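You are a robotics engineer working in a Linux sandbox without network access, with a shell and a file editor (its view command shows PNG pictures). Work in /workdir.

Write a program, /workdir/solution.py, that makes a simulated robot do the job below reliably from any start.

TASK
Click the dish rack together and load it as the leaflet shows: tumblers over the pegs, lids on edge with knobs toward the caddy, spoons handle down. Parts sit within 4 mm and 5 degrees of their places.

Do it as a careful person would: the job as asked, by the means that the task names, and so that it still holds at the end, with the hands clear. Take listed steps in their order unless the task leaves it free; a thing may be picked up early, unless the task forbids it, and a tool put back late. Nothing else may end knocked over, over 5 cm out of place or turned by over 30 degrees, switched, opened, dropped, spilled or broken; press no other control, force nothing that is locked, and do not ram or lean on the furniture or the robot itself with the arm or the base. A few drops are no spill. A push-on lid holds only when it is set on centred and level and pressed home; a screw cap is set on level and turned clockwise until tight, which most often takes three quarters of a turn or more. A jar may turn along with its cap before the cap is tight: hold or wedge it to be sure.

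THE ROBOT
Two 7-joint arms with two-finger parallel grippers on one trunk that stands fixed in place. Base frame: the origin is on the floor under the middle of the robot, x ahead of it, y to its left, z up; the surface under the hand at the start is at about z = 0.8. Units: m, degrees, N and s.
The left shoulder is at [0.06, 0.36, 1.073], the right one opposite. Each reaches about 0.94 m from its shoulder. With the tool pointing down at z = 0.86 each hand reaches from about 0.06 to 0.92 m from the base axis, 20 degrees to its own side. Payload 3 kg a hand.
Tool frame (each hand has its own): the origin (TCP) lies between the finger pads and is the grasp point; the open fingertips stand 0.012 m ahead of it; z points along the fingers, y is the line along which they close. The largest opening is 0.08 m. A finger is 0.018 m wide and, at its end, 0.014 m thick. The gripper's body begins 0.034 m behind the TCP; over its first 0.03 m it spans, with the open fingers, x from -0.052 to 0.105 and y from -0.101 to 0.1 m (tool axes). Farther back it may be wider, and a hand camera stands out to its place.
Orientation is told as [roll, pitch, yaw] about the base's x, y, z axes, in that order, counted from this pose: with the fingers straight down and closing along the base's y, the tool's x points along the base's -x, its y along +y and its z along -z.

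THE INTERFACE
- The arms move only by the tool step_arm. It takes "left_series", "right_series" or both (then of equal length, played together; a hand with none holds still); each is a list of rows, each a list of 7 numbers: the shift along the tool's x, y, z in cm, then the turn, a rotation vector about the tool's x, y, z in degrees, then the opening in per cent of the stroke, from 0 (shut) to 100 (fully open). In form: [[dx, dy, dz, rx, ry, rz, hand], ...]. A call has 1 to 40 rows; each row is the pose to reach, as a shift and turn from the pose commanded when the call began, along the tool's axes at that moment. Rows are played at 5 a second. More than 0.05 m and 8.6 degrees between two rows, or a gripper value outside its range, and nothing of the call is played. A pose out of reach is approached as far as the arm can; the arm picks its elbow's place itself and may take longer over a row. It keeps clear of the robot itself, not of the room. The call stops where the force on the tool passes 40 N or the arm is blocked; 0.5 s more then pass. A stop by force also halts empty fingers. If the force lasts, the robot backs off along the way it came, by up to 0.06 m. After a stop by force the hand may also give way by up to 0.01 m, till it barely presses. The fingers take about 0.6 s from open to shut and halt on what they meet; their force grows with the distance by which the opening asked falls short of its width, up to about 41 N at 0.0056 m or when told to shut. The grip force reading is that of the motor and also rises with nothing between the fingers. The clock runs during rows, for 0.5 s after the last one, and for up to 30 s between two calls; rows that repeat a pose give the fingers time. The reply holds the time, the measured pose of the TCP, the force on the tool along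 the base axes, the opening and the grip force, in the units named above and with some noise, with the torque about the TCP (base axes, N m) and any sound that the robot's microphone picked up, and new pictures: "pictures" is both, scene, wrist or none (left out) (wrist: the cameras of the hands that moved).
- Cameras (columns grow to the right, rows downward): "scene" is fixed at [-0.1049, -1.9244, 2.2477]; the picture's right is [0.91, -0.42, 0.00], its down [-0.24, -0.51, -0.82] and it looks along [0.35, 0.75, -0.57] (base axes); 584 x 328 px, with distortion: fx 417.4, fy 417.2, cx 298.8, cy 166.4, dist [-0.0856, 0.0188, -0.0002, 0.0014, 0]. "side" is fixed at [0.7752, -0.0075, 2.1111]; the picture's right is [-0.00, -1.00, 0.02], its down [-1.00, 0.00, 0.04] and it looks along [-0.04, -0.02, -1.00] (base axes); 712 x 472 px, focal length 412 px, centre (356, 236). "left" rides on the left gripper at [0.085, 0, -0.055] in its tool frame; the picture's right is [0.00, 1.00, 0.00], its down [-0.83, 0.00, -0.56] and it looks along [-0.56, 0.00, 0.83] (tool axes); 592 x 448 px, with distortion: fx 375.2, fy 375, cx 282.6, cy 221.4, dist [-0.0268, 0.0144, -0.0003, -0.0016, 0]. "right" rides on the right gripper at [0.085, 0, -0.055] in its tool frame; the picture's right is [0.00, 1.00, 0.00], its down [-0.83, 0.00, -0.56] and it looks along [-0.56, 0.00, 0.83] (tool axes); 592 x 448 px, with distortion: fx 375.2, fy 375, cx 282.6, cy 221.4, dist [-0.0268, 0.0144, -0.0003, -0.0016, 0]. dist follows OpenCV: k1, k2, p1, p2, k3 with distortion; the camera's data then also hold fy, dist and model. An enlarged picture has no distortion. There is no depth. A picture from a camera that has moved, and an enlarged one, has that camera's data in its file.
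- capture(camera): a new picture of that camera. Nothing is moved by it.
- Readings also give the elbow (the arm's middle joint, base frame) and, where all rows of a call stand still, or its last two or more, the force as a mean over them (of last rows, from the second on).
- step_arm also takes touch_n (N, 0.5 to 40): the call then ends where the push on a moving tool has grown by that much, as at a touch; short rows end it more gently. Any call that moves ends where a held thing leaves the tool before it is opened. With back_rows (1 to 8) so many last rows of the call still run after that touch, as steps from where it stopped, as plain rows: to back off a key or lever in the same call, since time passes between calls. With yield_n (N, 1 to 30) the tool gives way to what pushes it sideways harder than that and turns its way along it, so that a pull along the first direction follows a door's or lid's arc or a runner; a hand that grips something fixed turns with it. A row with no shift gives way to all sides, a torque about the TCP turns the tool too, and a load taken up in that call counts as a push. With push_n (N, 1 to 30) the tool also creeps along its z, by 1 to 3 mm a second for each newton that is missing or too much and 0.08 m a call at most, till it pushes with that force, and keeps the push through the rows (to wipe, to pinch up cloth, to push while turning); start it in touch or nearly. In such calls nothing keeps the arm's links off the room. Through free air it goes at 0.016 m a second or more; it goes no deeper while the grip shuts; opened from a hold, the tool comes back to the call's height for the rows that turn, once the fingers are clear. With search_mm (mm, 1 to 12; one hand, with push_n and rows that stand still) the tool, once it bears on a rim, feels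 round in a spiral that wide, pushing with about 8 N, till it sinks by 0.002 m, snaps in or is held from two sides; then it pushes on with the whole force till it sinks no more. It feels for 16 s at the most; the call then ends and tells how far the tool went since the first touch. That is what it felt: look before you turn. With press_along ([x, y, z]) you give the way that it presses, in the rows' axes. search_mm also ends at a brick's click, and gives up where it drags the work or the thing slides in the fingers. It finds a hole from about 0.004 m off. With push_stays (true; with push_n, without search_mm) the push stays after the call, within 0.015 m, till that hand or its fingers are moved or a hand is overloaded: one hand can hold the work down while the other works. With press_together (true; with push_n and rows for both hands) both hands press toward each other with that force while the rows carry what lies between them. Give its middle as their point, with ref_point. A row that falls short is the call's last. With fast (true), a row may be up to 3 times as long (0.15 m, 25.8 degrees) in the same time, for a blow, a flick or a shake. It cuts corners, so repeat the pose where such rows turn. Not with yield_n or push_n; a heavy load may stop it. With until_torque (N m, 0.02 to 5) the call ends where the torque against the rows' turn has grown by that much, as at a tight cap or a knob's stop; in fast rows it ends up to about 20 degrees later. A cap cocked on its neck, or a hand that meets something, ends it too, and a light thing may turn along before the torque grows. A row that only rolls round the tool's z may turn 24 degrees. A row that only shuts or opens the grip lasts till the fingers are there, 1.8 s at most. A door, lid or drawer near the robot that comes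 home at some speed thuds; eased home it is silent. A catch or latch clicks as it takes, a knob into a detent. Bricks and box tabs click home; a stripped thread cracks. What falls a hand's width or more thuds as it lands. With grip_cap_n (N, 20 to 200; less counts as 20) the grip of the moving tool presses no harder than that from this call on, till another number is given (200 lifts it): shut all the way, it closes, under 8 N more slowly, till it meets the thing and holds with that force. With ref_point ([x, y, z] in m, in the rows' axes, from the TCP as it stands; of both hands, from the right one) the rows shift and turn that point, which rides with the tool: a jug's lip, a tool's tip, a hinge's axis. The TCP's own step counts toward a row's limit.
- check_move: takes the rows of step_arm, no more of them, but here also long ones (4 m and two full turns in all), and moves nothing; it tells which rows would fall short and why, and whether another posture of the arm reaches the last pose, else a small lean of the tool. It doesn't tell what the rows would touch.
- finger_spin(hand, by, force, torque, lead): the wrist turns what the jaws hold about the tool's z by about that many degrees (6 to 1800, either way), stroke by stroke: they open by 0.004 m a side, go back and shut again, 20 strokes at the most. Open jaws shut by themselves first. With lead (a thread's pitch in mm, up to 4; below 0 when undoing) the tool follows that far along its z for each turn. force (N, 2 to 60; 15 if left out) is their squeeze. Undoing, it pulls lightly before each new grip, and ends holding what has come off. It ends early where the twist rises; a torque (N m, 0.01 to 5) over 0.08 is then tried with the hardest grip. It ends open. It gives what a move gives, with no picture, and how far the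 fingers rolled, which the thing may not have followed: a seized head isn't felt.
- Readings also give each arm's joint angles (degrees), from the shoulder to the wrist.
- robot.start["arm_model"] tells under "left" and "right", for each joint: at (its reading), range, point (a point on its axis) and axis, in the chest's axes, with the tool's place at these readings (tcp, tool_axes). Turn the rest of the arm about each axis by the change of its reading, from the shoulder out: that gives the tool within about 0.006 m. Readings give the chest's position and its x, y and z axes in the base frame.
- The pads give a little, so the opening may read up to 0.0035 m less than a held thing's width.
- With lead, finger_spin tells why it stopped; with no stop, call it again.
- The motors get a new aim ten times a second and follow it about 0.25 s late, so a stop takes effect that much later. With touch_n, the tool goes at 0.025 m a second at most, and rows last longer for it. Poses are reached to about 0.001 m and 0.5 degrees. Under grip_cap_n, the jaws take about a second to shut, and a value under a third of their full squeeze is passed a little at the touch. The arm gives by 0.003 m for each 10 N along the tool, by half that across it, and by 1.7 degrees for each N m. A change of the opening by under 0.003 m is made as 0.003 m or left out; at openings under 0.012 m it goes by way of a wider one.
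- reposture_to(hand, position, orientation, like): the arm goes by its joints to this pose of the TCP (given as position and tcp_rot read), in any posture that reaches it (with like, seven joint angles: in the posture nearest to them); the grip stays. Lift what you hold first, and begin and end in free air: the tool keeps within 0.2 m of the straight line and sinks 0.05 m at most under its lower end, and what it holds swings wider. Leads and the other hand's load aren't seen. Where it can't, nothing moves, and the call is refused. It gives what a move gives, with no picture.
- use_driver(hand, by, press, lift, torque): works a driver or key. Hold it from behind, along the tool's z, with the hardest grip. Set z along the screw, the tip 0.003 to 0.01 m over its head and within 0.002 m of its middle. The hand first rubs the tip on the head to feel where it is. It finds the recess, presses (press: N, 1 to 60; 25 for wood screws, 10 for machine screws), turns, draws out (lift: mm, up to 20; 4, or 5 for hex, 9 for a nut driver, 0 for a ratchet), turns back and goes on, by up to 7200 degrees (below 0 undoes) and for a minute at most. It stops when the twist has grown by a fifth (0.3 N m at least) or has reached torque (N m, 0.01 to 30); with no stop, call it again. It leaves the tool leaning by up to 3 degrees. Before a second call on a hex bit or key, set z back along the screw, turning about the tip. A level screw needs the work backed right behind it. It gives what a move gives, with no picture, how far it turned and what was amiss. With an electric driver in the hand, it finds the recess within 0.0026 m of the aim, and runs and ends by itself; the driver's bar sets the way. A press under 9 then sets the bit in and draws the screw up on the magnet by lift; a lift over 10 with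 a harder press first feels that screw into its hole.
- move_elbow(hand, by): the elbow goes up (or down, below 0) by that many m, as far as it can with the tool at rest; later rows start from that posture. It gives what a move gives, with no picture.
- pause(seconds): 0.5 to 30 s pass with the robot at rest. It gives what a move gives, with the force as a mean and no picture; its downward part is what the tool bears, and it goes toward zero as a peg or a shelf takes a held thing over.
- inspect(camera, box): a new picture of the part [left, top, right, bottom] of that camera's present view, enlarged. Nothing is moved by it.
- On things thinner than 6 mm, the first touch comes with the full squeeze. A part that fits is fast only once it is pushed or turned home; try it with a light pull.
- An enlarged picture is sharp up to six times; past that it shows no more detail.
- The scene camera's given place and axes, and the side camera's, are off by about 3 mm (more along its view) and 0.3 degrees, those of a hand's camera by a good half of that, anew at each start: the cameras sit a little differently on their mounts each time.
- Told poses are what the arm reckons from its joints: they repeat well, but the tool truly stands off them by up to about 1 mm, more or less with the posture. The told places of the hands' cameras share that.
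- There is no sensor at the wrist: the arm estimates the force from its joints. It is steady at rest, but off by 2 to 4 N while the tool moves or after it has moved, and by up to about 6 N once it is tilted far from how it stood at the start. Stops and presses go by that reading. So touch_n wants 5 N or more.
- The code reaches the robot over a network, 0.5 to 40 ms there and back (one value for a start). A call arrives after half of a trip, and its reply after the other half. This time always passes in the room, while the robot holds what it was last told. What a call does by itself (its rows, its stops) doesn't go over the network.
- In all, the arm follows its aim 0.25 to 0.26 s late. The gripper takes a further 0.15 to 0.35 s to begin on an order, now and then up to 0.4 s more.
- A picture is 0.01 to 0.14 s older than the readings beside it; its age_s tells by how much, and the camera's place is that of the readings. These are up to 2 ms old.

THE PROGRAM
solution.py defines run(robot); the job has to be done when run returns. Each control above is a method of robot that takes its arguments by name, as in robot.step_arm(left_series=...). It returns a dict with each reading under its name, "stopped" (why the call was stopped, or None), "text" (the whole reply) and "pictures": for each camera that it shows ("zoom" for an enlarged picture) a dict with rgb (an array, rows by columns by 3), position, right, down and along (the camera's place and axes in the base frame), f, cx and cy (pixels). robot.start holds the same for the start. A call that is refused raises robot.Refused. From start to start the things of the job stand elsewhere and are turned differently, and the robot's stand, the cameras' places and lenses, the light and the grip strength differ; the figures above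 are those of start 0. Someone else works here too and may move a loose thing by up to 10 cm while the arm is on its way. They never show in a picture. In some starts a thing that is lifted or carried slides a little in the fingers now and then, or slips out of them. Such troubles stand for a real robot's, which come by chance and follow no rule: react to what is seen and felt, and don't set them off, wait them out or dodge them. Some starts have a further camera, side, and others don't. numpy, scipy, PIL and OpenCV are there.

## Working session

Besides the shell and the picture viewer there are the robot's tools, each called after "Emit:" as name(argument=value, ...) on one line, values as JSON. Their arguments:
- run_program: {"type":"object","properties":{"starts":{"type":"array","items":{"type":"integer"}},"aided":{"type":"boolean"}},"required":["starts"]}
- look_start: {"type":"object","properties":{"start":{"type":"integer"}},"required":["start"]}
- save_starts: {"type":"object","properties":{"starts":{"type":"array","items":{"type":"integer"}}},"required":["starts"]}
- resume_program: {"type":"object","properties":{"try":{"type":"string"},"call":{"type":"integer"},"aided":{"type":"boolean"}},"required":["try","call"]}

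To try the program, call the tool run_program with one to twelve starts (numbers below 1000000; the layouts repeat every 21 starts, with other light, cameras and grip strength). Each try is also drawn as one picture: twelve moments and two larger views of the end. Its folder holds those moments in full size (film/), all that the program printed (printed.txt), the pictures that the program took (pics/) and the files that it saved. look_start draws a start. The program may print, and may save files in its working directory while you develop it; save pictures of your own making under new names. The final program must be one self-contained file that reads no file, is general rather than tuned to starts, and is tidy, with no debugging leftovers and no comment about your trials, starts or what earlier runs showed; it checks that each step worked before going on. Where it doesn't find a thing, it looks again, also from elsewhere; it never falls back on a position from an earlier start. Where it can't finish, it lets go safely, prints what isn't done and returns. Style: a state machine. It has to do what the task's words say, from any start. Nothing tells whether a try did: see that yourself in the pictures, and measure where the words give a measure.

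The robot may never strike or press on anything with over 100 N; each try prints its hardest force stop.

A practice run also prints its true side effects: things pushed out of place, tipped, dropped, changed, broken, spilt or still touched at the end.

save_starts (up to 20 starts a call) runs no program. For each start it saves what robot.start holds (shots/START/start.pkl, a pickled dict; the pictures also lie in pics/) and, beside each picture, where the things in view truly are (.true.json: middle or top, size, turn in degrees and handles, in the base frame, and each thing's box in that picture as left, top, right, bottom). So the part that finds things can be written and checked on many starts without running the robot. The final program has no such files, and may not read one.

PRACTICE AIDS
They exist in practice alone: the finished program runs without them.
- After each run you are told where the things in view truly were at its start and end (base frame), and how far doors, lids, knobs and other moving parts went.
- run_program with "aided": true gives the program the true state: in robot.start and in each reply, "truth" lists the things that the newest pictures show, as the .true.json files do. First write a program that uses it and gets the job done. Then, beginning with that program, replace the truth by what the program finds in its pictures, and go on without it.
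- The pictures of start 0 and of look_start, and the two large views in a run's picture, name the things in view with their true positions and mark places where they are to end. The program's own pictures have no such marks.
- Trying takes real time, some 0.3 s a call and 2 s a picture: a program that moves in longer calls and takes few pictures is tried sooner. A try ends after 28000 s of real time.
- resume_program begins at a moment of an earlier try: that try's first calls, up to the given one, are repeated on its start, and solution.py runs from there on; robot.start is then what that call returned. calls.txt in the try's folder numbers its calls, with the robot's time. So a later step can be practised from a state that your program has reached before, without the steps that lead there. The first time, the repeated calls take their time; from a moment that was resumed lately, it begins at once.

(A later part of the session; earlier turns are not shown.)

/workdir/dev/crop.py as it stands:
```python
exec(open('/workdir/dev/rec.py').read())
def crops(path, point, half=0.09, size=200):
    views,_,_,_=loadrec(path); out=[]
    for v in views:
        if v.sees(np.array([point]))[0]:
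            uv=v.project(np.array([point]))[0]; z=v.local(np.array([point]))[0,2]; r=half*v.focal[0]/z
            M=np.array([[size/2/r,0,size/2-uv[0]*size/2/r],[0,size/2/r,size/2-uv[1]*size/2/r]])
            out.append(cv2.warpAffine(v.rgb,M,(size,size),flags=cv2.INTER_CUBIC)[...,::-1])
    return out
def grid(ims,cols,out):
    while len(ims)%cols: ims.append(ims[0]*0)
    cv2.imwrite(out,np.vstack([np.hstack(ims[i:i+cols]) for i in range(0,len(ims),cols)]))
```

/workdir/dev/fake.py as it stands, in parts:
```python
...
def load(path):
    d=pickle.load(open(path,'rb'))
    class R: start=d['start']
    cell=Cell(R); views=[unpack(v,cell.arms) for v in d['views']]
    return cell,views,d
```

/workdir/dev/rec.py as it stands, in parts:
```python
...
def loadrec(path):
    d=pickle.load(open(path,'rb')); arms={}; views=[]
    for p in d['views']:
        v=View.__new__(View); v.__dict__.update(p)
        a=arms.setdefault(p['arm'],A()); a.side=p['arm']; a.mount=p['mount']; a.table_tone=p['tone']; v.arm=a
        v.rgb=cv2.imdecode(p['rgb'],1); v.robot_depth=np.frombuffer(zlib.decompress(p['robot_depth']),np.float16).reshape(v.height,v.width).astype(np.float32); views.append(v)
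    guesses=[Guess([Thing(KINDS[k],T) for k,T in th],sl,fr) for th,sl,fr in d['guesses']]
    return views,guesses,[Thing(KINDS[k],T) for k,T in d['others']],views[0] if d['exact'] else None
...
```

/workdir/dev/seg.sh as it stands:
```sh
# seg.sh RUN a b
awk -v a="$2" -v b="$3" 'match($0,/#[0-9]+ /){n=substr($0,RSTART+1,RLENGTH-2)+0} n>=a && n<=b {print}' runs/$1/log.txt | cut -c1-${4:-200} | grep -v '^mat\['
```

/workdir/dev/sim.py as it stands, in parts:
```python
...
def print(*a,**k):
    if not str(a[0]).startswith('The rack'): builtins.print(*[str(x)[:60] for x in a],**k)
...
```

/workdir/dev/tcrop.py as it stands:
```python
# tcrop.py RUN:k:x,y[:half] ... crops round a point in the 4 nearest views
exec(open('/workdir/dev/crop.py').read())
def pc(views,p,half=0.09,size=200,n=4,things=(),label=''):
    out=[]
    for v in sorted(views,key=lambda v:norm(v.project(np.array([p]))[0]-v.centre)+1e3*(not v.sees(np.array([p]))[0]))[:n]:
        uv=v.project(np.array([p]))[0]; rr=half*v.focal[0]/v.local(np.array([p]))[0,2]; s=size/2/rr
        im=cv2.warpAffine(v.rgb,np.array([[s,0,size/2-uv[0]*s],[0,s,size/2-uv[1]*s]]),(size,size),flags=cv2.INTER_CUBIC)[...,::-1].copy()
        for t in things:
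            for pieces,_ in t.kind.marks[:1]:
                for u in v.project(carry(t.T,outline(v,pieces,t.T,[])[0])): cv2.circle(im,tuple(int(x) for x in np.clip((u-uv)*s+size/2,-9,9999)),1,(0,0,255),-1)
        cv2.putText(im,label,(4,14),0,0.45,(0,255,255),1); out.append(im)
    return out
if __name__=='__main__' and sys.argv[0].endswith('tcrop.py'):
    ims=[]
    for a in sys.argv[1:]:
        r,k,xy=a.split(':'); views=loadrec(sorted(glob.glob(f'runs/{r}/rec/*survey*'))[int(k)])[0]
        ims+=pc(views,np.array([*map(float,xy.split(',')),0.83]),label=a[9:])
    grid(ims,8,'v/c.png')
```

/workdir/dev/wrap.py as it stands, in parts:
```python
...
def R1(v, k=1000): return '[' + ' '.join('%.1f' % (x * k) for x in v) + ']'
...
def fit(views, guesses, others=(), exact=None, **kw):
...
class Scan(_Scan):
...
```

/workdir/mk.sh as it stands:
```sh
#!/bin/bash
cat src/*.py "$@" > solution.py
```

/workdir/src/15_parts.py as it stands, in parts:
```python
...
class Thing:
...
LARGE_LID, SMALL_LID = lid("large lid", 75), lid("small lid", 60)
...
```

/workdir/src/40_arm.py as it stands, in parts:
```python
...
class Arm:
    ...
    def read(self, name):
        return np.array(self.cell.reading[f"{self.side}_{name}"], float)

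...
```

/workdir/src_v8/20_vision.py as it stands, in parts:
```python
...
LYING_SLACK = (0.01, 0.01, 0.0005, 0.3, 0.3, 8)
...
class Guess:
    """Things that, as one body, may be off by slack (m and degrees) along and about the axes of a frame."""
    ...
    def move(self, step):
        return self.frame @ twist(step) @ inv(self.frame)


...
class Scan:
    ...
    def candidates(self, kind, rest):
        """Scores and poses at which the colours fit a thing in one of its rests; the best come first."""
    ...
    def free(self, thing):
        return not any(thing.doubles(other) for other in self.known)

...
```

View /workdir/v/c.png

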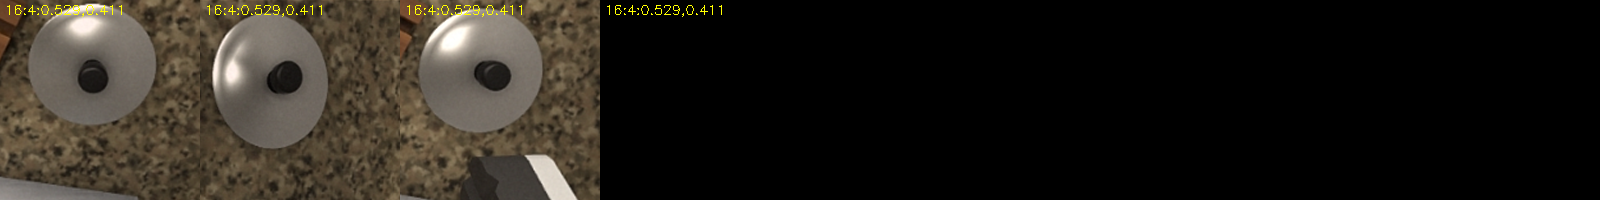

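```bash
cd /workdir && ./mk.sh dev/wrap.py && grep -n "^mat\[" runs/039_start16/log.txt | sed -n '3,5p' | cut -c1-1200; cat > /tmp/t.py <<'E'
exec(open('/workdir/dev/tcrop.py').read().split("if __name__")[0])
views,_,known,_=loadrec(sorted(glob.glob('runs/039_start16/rec/*survey*'))[4])
scan=Scan(views,known)
for kind in (SMALL_LID,LARGE_LID):
  for score,T in scan.candidates(kind,kind.rests[0])[:6]:
    th=Thing(kind,T)
    for _ in range(3):
        m,=fit(views,[Guess([th],LYING_SLACK)],scan.known,reach=0.016); th.T=m.move@th.T
    print(kind.name,'%.2f'%score,R1(T[:3,3]),R1(th.middle),'%.2f %.2f'%(m.support,m.weakest),scan.free(th))
E
OMP_NUM_THREADS=1 python /tmp/t.py
```

```text
395:mat[677.5 -512.5 802.0]0 leaflet on its stand[1084.5 -421.0 955.0]0 base[760.5 -110.3 829.2]0 panel[760.8 -280.7 883.7]0 panel[760.0 57.6 885.2]0 panel holder[536.0 214.4 810.5]88 large lid[759.6 13.7 1038.8]1 large lid[760.4 -55.0 1038.8]0 basket[760.1 -109.8 978.6]0 small lid[681.0 -587.8 823.0]0 spoon[490.8 53.9 805.2]88 spoon[517.4 -140.1 805.2]97 spoon[497.9 -261.6 805.7]91 spoon[481.7 -17.4 805.6]90 caddy[667.1 405.5 842.2]105 tumbler[556.0 -508.5 844.1]0 tumbler[555.2 -403.7 844.1]-2 tumbler[556.9 -613.6 843.8]1 tumbler[460.7 -404.6 844.3]1 small lid[650.1 -425.8 823.0]0 spoon[533.7 -71.6 804.9]84 tumbler[461.2 -509.4 844.3]-1 tumbler[461.6 -614.5 844.4]3
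485:mat[677.5 -512.5 802.0]0 leaflet on its stand[1084.5 -421.0 955.0]0 base[760.4 -110.8 829.7]-0 panel[759.8 -281.2 884.4]0 panel[760.7 57.1 885.6]-0 panel holder[536.0 214.4 810.5]88 large lid[759.6 13.4 1039.3]0 large lid[760.0 -55.4 1039.3]-0 basket[759.7 -110.2 979.1]0 small lid[511.3 395.7 818.4]59 spoon[490.5 53.9 805.2]88 spoon[518.0 -140.1 805.4]97 spoon[498.3 -261.4 805.7]91 spoon[482.1 -17.1 805.6]90 spoon[534.1 -71.6 805.2]84 caddy[666.8 405.4 842.1]105 tumbler[555.8 -508.4 844.0]1 tumbler[555.2 -403.8 844.1]0 tumbler[556.8 -613.5 843.7]0 tumbler[460.5 -404.7 844.4]2 tumbler[461.2 -508.9 844.1]0 tumbler[461.8 -614.2 844.0]2
512:mat[677.5 -512.5 802.0]0 leaflet on its stand[1084.5 -421.0 955.0]0 base[760.4 -111.1 830.2]-0 panel[759.6 -281.4 885.1]0 panel[760.9 56.9 886.0]-0 panel holder[536.0 214.4 810.5]88 large lid[759.8 13.3 1039.7]0 large lid[760.2 -55.5 1039.8]-0 basket[759.7 -110.4 979.6]0 small lid[511.3 395.7 818.4]59 spoon[490.5 53.9 805.2]88 spoon[518.0 -140.1 805.4]97 spoon[498.3 -261.4 805.7]91 spoon[482.1 -17.1 805.6]90 spoon[534.1 -71.6 805.2]84 caddy[666.8 405.4 842.1]105 tumbler[555.8 -508.4 844.0]1 tumbler[555.2 -403.8 844.1]0 tumbler[556.8 -613.5 843.7]0 tumbler[460.5 -404.7 844.4]2 tumbler[461.2 -508.9 844.1]0 tumbler[461.8 -614.2 844.0]2
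small lid 0.34 [385.0 -250.0 800.0] [385.0 -249.2 819.1] 0.18 0.17 True
small lid 0.33 [380.0 -220.0 800.0] [378.7 -221.7 819.0] 0.16 0.15 True
large lid 0.34 [385.0 -250.0 800.0] [386.7 -254.0 818.9] 0.19 0.18 True
large lid 0.33 [380.0 -215.0 800.0] [381.2 -217.4 819.1] 0.18 0.18 True
```

```bash
cd /workdir && OMP_NUM_THREADS=1 python dev/tcrop.py 039_start16:2:0.650,-0.426 039_start16:3:0.650,-0.426 039_start16:3:0.76,-0.12 039_start16:4:0.76,-0.12; ls runs/039_start16/ runs/039_start16/film
```

```text
runs/039_start16/:
calls.txt
film
film.png
log.txt
pics
printed.txt
rec
solution.py

runs/039_start16/film:
00_0s.png
01_24s.png
02_91s.png
03_115s.png
04_168s.png
05_213s.png
06_323s.png
07_402s.png
08_568s.png
09_751s.png
10_980s.png
11_1034s.png
```

View /workdir/v/c.png

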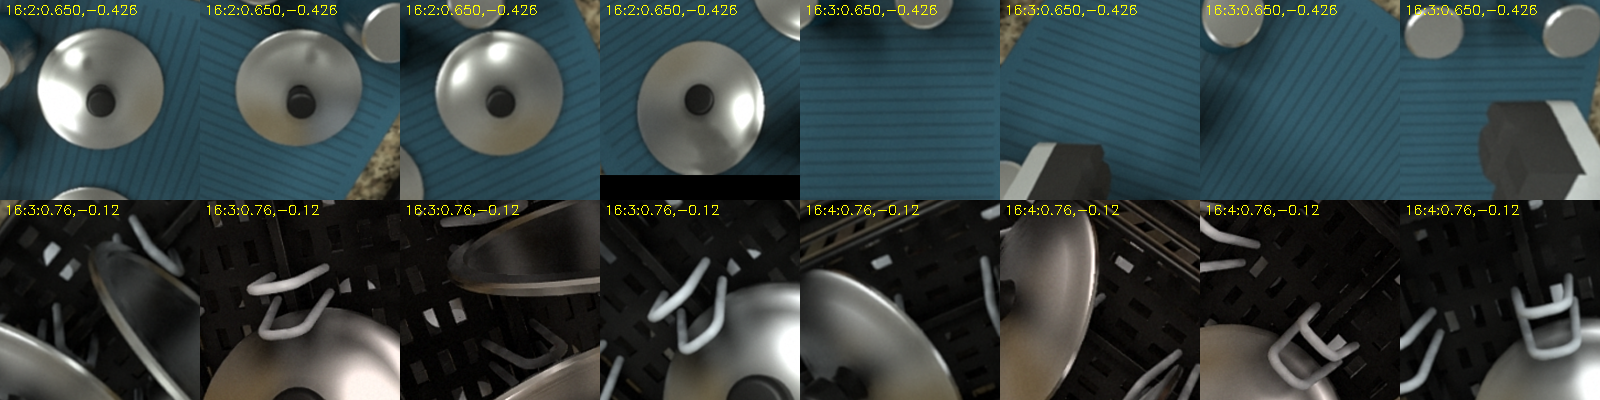

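```bash
cd /workdir && bash dev/seg.sh 039_start16 300 326 200; OMP_NUM_THREADS=1 python - <<'E'
exec(open('/workdir/dev/tcrop.py').read().split("if __name__")[0])
views=loadrec(sorted(glob.glob('runs/039_start16/rec/*survey*'))[3])[0]
grid(pc(views,np.array([0.76,-0.14,1.0]),half=0.16,size=400,n=4),4,'v/c.png')
E
```

```text
  #301 t=461.5 r repo p=[0.5867, -0.4912, 1.0989] r=[0.1, 12.4, 24.8] F=[0.0, -1.3, 1.0] w=0.0798
  #303 t=463.8 r repo p=[0.3213, -0.5797, 1.2492] r=[-0.1, -9.8, -40.0] F=[-1.8, 1.4, 0.5] w=0.0798
survey 3 missing []
STATE choose lid 3
#303 lid 3 PARK r2/8 [650.1 -425.8 823.0] [510.0 395.0 800.0]
STATE approach lid 3
  #304 t=484.2 l repo p=[0.3728, 0.4989, 1.2488] r=[0.1, -10.1, 23.7] F=[-0.9, 0.3, -1.1] w=0.0802
  #305 t=488.6 r repo p=[0.6532, -0.4273, 0.9326] r=[0.0, -33.1, 150.1] F=[0.0, -2.2, 2.3] w=0.0798
    fit@306 approach small lid [0.6 -0.2 -0.2] [-0.1 0.2 0.0] s=0.93 n=81
  #307 t=489.8 r step p=[0.6549, -0.4286, 0.868] r=[0.0, -33.1, 150.1] F=[-0.7, -2.1, 2.5] w=0.0456
    fit@308 approach small lid [-0.1 0.5 -0.4] [-0.2 -0.4 0.2] s=0.82 n=74
  #309 t=491.8 r step p=[0.6536, -0.4273, 0.8324] r=[0.3, -32.7, 150.0] F=[-1.3, -2.4, 4.3] w=0.0456
STATE grasp lid 3
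  #310 t=492.9 r step p=[0.6535, -0.4274, 0.8322] r=[0.2, -32.7, 150.0] F=[-1.1, -2.5, 4.5] w=0.0255
  #311 t=493.9 r step p=[0.6542, -0.4271, 0.8422] r=[0.3, -32.6, 149.9] F=[0.0, -1.2, 0.3] w=0.0255
  #312 t=495.0 r step p=[0.6543, -0.4274, 0.903] r=[0.3, -32.7, 150.0] F=[0.2, -2.1, 0.1] w=0.0255
STATE carry lid 3
  #313 t=498.0 r repo p=[0.6544, -0.428, 1.0791] r=[0.3, -32.7, 149.8] F=[-1.4, -1.7, 1.1] w=0.0255
  #314 t=499.7 r repo p=[0.5836, -0.0168, 1.1214] r=[0.1, -32.5, 150.1] F=[-1.3, -3.5, 0.7] w=0.0255
  #315 t=502.2 r repo p=[0.5445, 0.1859, 0.9885] r=[0.1, -32.7, 78.5] F=[-0.6, -3.0, -0.2] w=0.0255
  #316 t=503.2 r repo p=[0.5443, 0.1866, 0.9018] r=[-0.5, -32.5, 78.7] F=[-0.4, -2.6, 1.1] w=0.0255
  #317 t=505.2 r repo p=[0.5086, 0.3918, 0.8995] r=[-0.3, -33.0, 60.1] F=[1.2, -1.8, -0.9] w=0.0255
STATE set_down lid 3
    fit@318 set_down small lid [1.3 0.6 -1.1] [-0.3 -0.0 0.3] s=0.60 n=54
    fit@318 set_down small lid [1.3 0.6 -1.1] [-0.3 4.8 0.3] s=0.59 n=51
    fit@318 set_down small lid [-0.3 0.6 -0.2] [-0.1 -3.4 0.1] s=0.57 n=53
    fit@318 set_down small lid [1.0 0.7 -1.2] [-0.7 6.7 0.3] s=0.35 n=25
    fit@318 set_down small lid [-2.9 0.6 1.4] [0.1 -6.4 -0.1] s=0.45 n=34
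    fit@318 set_down small lid [-0.0 0.0 0.0] [0.0 -0.0 0.1] s=0.60 n=55
  #319 t=506.7 r step p=[0.5088, 0.3937, 0.8541] r=[-0.2, -33.0, 60.0] F=[0.4, -1.4, 0.0] w=0.0255
  #320 t=509.2 r step p=[0.5095, 0.3932, 0.8274] r=[-0.1, -33.1, 60.5] F=[-1.0, -4.4, 4.7] w=0.0255
STATE release lid 3
  #321 t=510.8 r step p=[0.5095, 0.3933, 0.8274] r=[-0.2, -33.1, 60.5] F=[0.0, -3.4, 1.1] w=0.0464
  #322 t=512.2 r step p=[0.5092, 0.393, 0.9239] r=[-0.7, -32.8, 60.8] F=[-0.5, -1.9, -0.5] w=0.0464
  #323 t=513.4 r step p=[0.5093, 0.3931, 0.9246] r=[-0.8, -32.8, 60.8] F=[-0.7, -1.3, 0.2] w=0.0802
STATE check lid 3
    fit@324 check small lid [0.2 -0.5 -0.5] [0.1 -0.0 0.3] s=0.95 n=85
#303 lid 3 PARK r2/8 [510.2 394.5] 60
STATE choose lid 3
#324 lid 3 r0/5 [681.0 -587.8 823.0] [759.9 -103.2 1021.6]
STATE approach lid 3
  #325 t=514.3 l repo p=[0.3727, 0.4992, 1.2487] r=[0.1, -10.1, 23.7] F=[-0.1, -0.2, -1.4] w=0.0802
  #326 t=516.3 r repo p=[0.8089, -0.3069, 1.3855] r=[22.0, -47.4, -46.9] F=[-1.5, 1.3, -1.6] w=0.0802
```

View /workdir/v/c.png

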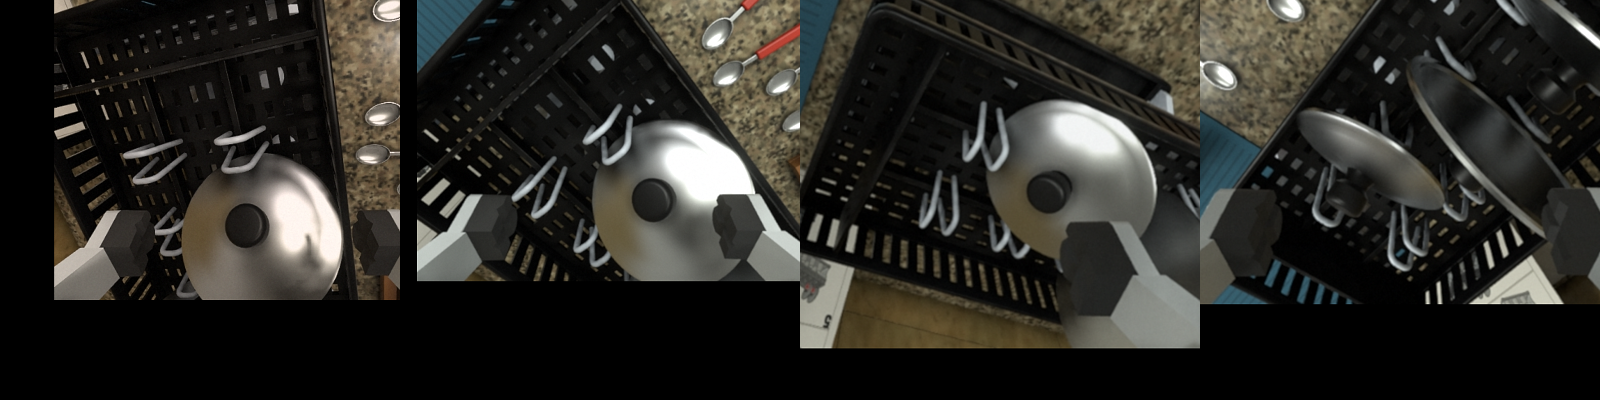

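```bash
cd /workdir && python - <<'E'
import re,glob,collections
ev=collections.defaultdict(list); lifts=collections.Counter()
for f in sorted(glob.glob('runs/0[23]*/log.txt')):
    L=open(f).read().split('\n'); run=f[5:8]; n=int(re.search(r'start(\d+)',f)[1]); st=None; drop=False; k=0; t0=0;t=0;p=''
    for l in L:
        if l.startswith('STATE'):
            st=l.split(None,1)[1]
            if st.startswith('grasp'): k+=1; drop=False; t0=t
        m=re.search(r't=([\d.]+) ',l)
        if m: t=float(m[1])
        if l.startswith('DROP'): drop=True
        if 'left the hand' in l and not drop and run>='025': ev[n].append(f'{run}:g{k} {st} +{t-t0:.0f}s')
    if run>='025': lifts[n]+=k
for n in sorted(lifts): print(n,lifts[n],ev[n])
E
```

```text
0 70 ['031:g5 carry tumbler 2 +5s', '038:g9 grasp tumbler 4 +3s']
1 53 ['031:g9 carry tumbler 5 +6s', '031:g19 carry spoon 2 +5s', '038:g6 carry tumbler 2 +6s']
2 35 ['026:g14 insert lid 3 +18s']
3 46 []
4 31 []
5 49 ['028:g4 grasp tumbler 1 +4s', '030:g5 grasp tumbler 5 +3s']
6 54 ['038:g1 set_down base +9s', '038:g5 grasp tumbler 1 +4s']
7 19 ['028:g1 carry base +6s', '031:g2 grasp end panel 1 +3s', '031:g5 carry tumbler 1 +6s', '038:g4 grasp tumbler 1 +4s']
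8 49 ['028:g6 grasp tumbler 3 +4s', '031:g14 insert lid 3 +23s', '031:g17 set_down caddy +8s', '038:g9 grasp tumbler 4 +4s']
9 36 ['038:g11 grasp tumbler 5 +4s']
10 48 ['026:g14 insert lid 3 +24s']
11 30 []
12 42 []
13 25 []
14 18 []
15 33 ['028:g5 grasp tumbler 2 +4s']
16 36 ['028:g6 grasp tumbler 3 +4s', '039:g5 grasp basket +3s', '039:g11 align lid 3 +11s']
17 30 []
18 22 []
19 31 ['031:g15 carry caddy +4s', '039:g15 grasp spoon 2 +3s']
20 31 []
23 21 []
25 21 []
26 20 []
31 22 ['031:g9 grasp tumbler 6 +4s']
35 21 []
```

```bash
cd /workdir && grep -hE "^#[0-9]+ lid . [lr][0-9]+/[0-9]+( scoop[0-9]+)? \[[-0-9. ]+\] [0-9.]+ ?(REJECTED)?$" runs/03[19]*/log.txt | awk '{print $3, $4, $5,$6,$7,$8,$9,$10}' | sort -k6 -n | awk '{printf "%s | ", $0} NR%4==0{print ""}'; echo; grep -hE "^#[0-9]+ (spoon .|caddy|basket) [lr][0-9]+/[0-9]+( scoop[0-9]+)? \[[-0-9. ]+\] [0-9.]+ ?(REJECTED)?$" runs/031*/log.txt | cut -d' ' -f2- | sort | awk '{printf "%s | ", $0} NR%4==0{print ""}'; python - <<'E'
import json,glob
d=json.load(open(glob.glob('/workdir/shots/0/pics/*side.true.json')[0]))
print({k:(v if k!='things' else len(v)) for k,v in d.items()})
for t in d['things'][:16]: print({k:v for k,v in t.items() if k!='box'})
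E
```

```text
3 r1/5 [-0.2 -1.4 -0.3] 0.6   | 3 r1/5 [-0.1 -0.4 -1.1] 1.1   | 1 r1/3 [-0.0 -2.0 -0.2] 1.2   | 3 r0/6 [-0.1 -0.1 -0.2] 1.2   | 
3 r1/5 [0.4 -0.4 -1.0] 1.2   | 3 r0/6 [-0.1 -0.5 -0.3] 1.4   | 3 r0/6 [0.3 -0.6 -1.0] 1.5   | 3 r1/5 [-0.5 -0.8 -1.2] 1.7   | 
3 r0/6 [0.4 -0.4 -0.4] 1.8   | 1 r1/3 [-0.8 -3.0 0.1] 2.2   | 1 r2/3 [-0.4 -2.9 -1.2] 2.3   | 2 r1/2 [0.3 -1.8 -1.9] 2.3   | 
2 r0/5 [0.0 -1.9 -1.5] 2.4   | 2 r2/2 [0.3 -2.5 -1.4] 2.4   | 1 r1/3 [0.1 -2.7 -1.0] 2.5   | 2 r1/2 [-0.1 -2.0 -2.1] 2.5   | 
2 r2/2 [0.1 -1.8 -2.4] 2.5   | 2 r2/2 [0.4 -1.8 -2.5] 2.5   | 2 r2/2 [0.4 -2.4 -1.4] 2.5   | 1 r1/3 [0.0 -2.8 -0.9] 2.6   | 
1 r1/3 [0.4 -2.3 -0.6] 2.6   | 1 r1/4 [0.3 -2.9 -1.0] 2.6   | 1 r2/4 [0.4 -2.4 -0.7] 2.6   | 2 r1/2 [0.2 -2.1 -0.9] 2.6   | 
1 r1/3 [0.1 -2.6 -0.9] 2.7   | 1 r1/3 [0.2 -2.7 -1.0] 2.7   | 2 r2/2 [0.1 -2.5 -1.1] 2.7   | 1 r1/3 [0.1 -2.8 -1.0] 2.8   | 
2 r1/2 [-0.8 -2.6 -1.1] 2.8   | 2 r1/2 [0.2 -2.0 -1.5] 2.8   | 2 r1/3 [-0.2 -2.1 -2.6] 2.8   | 1 r1/2 [0.0 -2.8 -1.4] 2.9   | 
2 r1/2 [0.8 -2.3 -1.2] 2.9   | 2 r2/2 [-0.4 -2.3 -0.4] 2.9   | 3 r1/4 [-0.0 -1.4 -0.7] 2.9   | 3 r1/4 [-0.5 -1.4 -0.5] 2.9   | 
4 r3/4 [1.6 -1.3 -1.2] 2.9   | 2 r2/2 [0.5 -2.1 -1.8] 3.0   | 4 r3/4 [0.4 -2.0 -2.4] 3.0   | 1 r1/3 [-0.0 -2.4 -0.8] 3.2   | 
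2 r2/2 [1.8 -2.3 -1.1] 3.2   | 4 r3/3 [0.3 -1.2 -0.7] 3.2   | 4 r3/4 [1.6 -1.0 -2.1] 3.2   | 1 r1/3 [-0.2 -3.3 -1.0] 3.3   | 
1 r1/3 [0.5 -3.2 -1.1] 3.3   | 2 r2/2 [-0.1 -3.3 -1.4] 3.3   | 3 r1/4 [-0.3 -1.3 -1.4] 3.3   | 3 r2/4 [-0.5 -1.8 -0.5] 3.4   | 
4 r3/4 [-0.0 -0.9 -0.6] 3.5   | 4 r3/6 [1.2 -0.5 -1.4] 3.5   | 1 r1/3 [-0.1 -3.3 -1.1] 3.6   | 3 r1/4 [-0.1 -1.2 -0.4] 3.6   | 
4 r3/7 [0.9 -1.4 -1.1] 3.6   | 1 r1/2 [-0.1 -3.3 -0.8] 3.7   | 3 r1/4 [-0.3 -1.5 -1.4] 3.8   | 4 r3/4 [-0.5 -1.0 -0.5] 3.8   | 
4 r3/4 [1.4 -1.2 -0.9] 3.8   | 4 r3/5 [1.5 -1.2 -0.9] 3.8   | 3 r1/4 [-0.1 -1.2 -0.6] 3.9   | 4 r3/4 [-0.2 -1.2 -0.7] 4.1   | 
4 r3/4 [-0.4 -0.8 -0.4] 4.2   | 4 r3/4 [0.5 -1.5 -1.0] 4.2   | 4 r3/4 [-0.4 -1.3 -1.1] 4.5   | 4 r2/7 [-0.5 -1.4 -0.7] 5.3   | 

basket l3/1 [-0.2 -0.7 0.5] 0.3  | basket l3/1 [-0.7 -2.5 -0.0] 0.3  | basket l3/1 [-0.7 -2.7 0.8] 0.1  | basket l3/1 [0.0 -2.1 1.1] 0.1  | 
basket l3/1 [0.5 -1.1 0.2] 0.4  | basket l3/1 [0.8 -1.8 -0.2] 0.5  | basket l3/2 [0.4 -0.4 0.2] 0.2  | basket l5/1 [-0.4 -2.3 0.2] 0.4  | 
basket l5/1 [-0.5 -2.6 0.1] 0.4  | basket l64/3 [-0.3 -1.6 0.3] 0.3  | basket l65/4 [-0.2 0.1 -1.0] 0.6  | caddy l25/6 [0.3 -0.5 -0.2] 0.9  | 
caddy r1/2 [-0.0 0.3 -0.5] 0.4  | caddy r11/2 [1.2 0.8 -0.4] 0.8  | caddy r22/6 [-0.1 -0.3 -0.0] 0.8  | caddy r22/6 [-0.7 -0.0 -0.4] 0.3  | 
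caddy r22/6 [0.3 0.2 -0.2] 0.4  | caddy r22/6 [0.8 0.1 0.0] 0.2  | caddy r24/9 [-2.3 0.0 1.0] 0.6  | caddy r3/1 [1.1 0.4 -0.5] 0.4  | 
caddy r5/2 [0.3 0.6 -0.2] 0.4  | spoon 1 r0/4 [-1.7 1.3 -0.7] 1.6  | spoon 1 r0/7 [-0.3 0.5 1.7] 1.0  | spoon 1 r0/7 [-1.4 -0.0 1.3] 1.4  | 
spoon 1 r0/7 [-1.9 -0.9 0.6] 0.9  | spoon 1 r0/7 [0.1 1.8 -0.5] 1.9  | spoon 1 r0/7 [1.0 -0.9 0.1] 1.9  | spoon 1 r0/8 [-0.8 0.6 -0.2] 1.0  | 
spoon 1 r0/8 [-1.3 -0.1 0.2] 4.0  | spoon 1 r0/8 [-1.6 0.8 0.8] 4.6  | spoon 1 r0/9 [-1.2 0.4 0.5] 3.8  | spoon 2 r0/6 [0.7 0.2 0.3] 1.0  | 
spoon 2 r0/6 [1.5 -0.5 -0.1] 1.3  | spoon 2 r0/7 [-0.3 0.3 0.5] 1.3  | spoon 2 r0/7 [-1.0 0.5 0.8] 1.2  | spoon 2 r0/7 [-1.5 0.1 0.5] 0.7  | 
spoon 2 r0/7 [-1.7 1.3 0.1] 0.5  | spoon 2 r0/7 [-2.1 -0.4 0.3] 1.2  | spoon 2 r0/7 [0.1 8.3 -0.6] 5.2  | spoon 2 r0/7 [0.4 2.7 -0.3] 2.4  | 
spoon 2 r0/7 [0.5 0.7 -0.6] 0.4  | spoon 3 r0/6 [-1.5 -0.3 0.5] 1.3  | spoon 3 r0/6 [-2.3 0.8 0.8] 1.0  | spoon 3 r0/6 [0.0 -0.1 0.3] 0.9  | 
spoon 3 r0/7 [-0.0 2.4 -0.2] 1.0  | spoon 3 r0/7 [-0.3 -0.3 0.4] 0.7  | spoon 3 r0/7 [-0.7 1.0 0.6] 2.7  | spoon 3 r0/7 [-0.8 2.7 0.5] 1.0  | 
spoon 3 r0/7 [-1.8 -0.1 0.4] 1.2  | spoon 3 r0/7 [0.3 0.7 -0.1] 0.8  | spoon 3 r0/7 [0.6 1.5 0.7] 1.4  | spoon 4 r0/6 [-2.2 0.7 0.6] 1.3  | 
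spoon 4 r0/6 [-2.2 0.8 1.1] 1.5  | spoon 4 r0/7 [-0.2 -0.9 0.3] 1.3  | spoon 4 r0/7 [-0.3 0.4 0.1] 1.1  | spoon 4 r0/7 [-0.6 8.4 -0.5] 5.5  | 
spoon 4 r0/7 [-0.7 0.5 1.0] 1.1  | spoon 4 r0/7 [-1.1 8.2 0.2] 6.9  | spoon 4 r0/7 [-2.0 0.7 0.9] 0.9  | spoon 4 r0/7 [-2.4 8.8 0.2] 6.6  | 
spoon 4 r0/7 [-4.1 0.3 0.1] 0.9  | spoon 5 r0/6 [0.6 -0.2 -0.2] 0.9  | spoon 5 r0/6 [0.6 -0.2 0.5] 1.1  | spoon 5 r0/7 [-0.3 0.5 0.5] 1.4  | 
spoon 5 r0/7 [-1.1 0.8 0.3] 0.9  | spoon 5 r0/7 [0.5 8.3 0.5] 7.4  | spoon 5 r0/7 [0.8 -8.4 -0.0] 5.7  | spoon 5 r0/7 [1.5 -0.4 0.1] 1.8  | 
spoon 5 r0/8 [-0.1 -0.5 0.4] 1.0  | spoon 5 r0/8 [-0.6 0.6 0.8] 1.0  | spoon 5 r0/9 [-2.1 0.2 -0.1] 2.5  | {'time_s': 0.0, 'things': 16}
{'name': 'rack base', 'centre': [0.881, -0.001, 0.829], 'size': [0.22, 0.36, 0.059], 'yaw': -80.0, 'tilt': 0, 'foot_top_z': [0.8, 0.859]}
{'name': 'small tumbler', 'centre': [0.469, -0.372, 0.844], 'size': [0.058, 0.058, 0.08], 'yaw': -93.0, 'tilt': 180, 'foot_top_z': [0.804, 0.884]}
{'name': 'small tumbler', 'centre': [0.465, -0.477, 0.844], 'size': [0.058, 0.058, 0.08], 'yaw': -93.0, 'tilt': 180, 'foot_top_z': [0.804, 0.884]}
{'name': 'small tumbler', 'centre': [0.46, -0.582, 0.844], 'size': [0.058, 0.058, 0.08], 'yaw': -93.0, 'tilt': 180, 'foot_top_z': [0.804, 0.884]}
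{'name': 'small tumbler', 'centre': [0.564, -0.376, 0.844], 'size': [0.058, 0.058, 0.08], 'yaw': -93.0, 'tilt': 180, 'foot_top_z': [0.804, 0.884]}
{'name': 'small tumbler', 'centre': [0.56, -0.481, 0.844], 'size': [0.058, 0.058, 0.08], 'yaw': -93.0, 'tilt': 180, 'foot_top_z': [0.804, 0.884]}
{'name': 'small tumbler', 'centre': [0.555, -0.586, 0.844], 'size': [0.058, 0.058, 0.08], 'yaw': -93.0, 'tilt': 180, 'foot_top_z': [0.804, 0.884]}
{'name': 'rack basket', 'centre': [0.877, 0.356, 0.837], 'size': [0.22, 0.36, 0.075], 'yaw': -93.0, 'tilt': 0, 'foot_top_z': [0.8, 0.875]}
{'name': 'large washed lid', 'centre': [0.858, -0.404, 0.823], 'size': [0.15, 0.15, 0.038], 'yaw': -93.0, 'tilt': 0, 'foot_top_z': [0.804, 0.842]}
{'name': 'large washed lid', 'centre': [0.85, -0.589, 0.823], 'size': [0.15, 0.15, 0.038], 'yaw': -93.0, 'tilt': 0, 'foot_top_z': [0.804, 0.842]}
{'name': 'small washed lid', 'centre': [0.691, -0.432, 0.823], 'size': [0.12, 0.12, 0.038], 'yaw': -83.0, 'tilt': 0, 'foot_top_z': [0.804, 0.842]}
{'name': 'small washed lid', 'centre': [0.686, -0.594, 0.823], 'size': [0.12, 0.12, 0.038], 'yaw': 11.0, 'tilt': 0, 'foot_top_z': [0.804, 0.842]}
{'name': 'spoon caddy', 'centre': [0.5, 0.463, 0.842], 'size': [0.205, 0.037, 0.085], 'yaw': 51.0, 'tilt': 0, 'foot_top_z': [0.8, 0.885]}
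{'name': 'red-handled spoon', 'centre': [0.528, 0.023, 0.805], 'size': [0.031, 0.01, 0.158], 'yaw': 96.0, 'tilt': 90, 'foot_top_z': [0.8, 0.81]}
{'name': 'red-handled spoon', 'centre': [0.484, -0.047, 0.805], 'size': [0.031, 0.01, 0.158], 'yaw': 91.0, 'tilt': 90, 'foot_top_z': [0.8, 0.81]}
{'name': 'red-handled spoon', 'centre': [0.545, -0.102, 0.805], 'size': [0.031, 0.01, 0.158], 'yaw': 94.0, 'tilt': 90, 'foot_top_z': [0.8, 0.81]}
```

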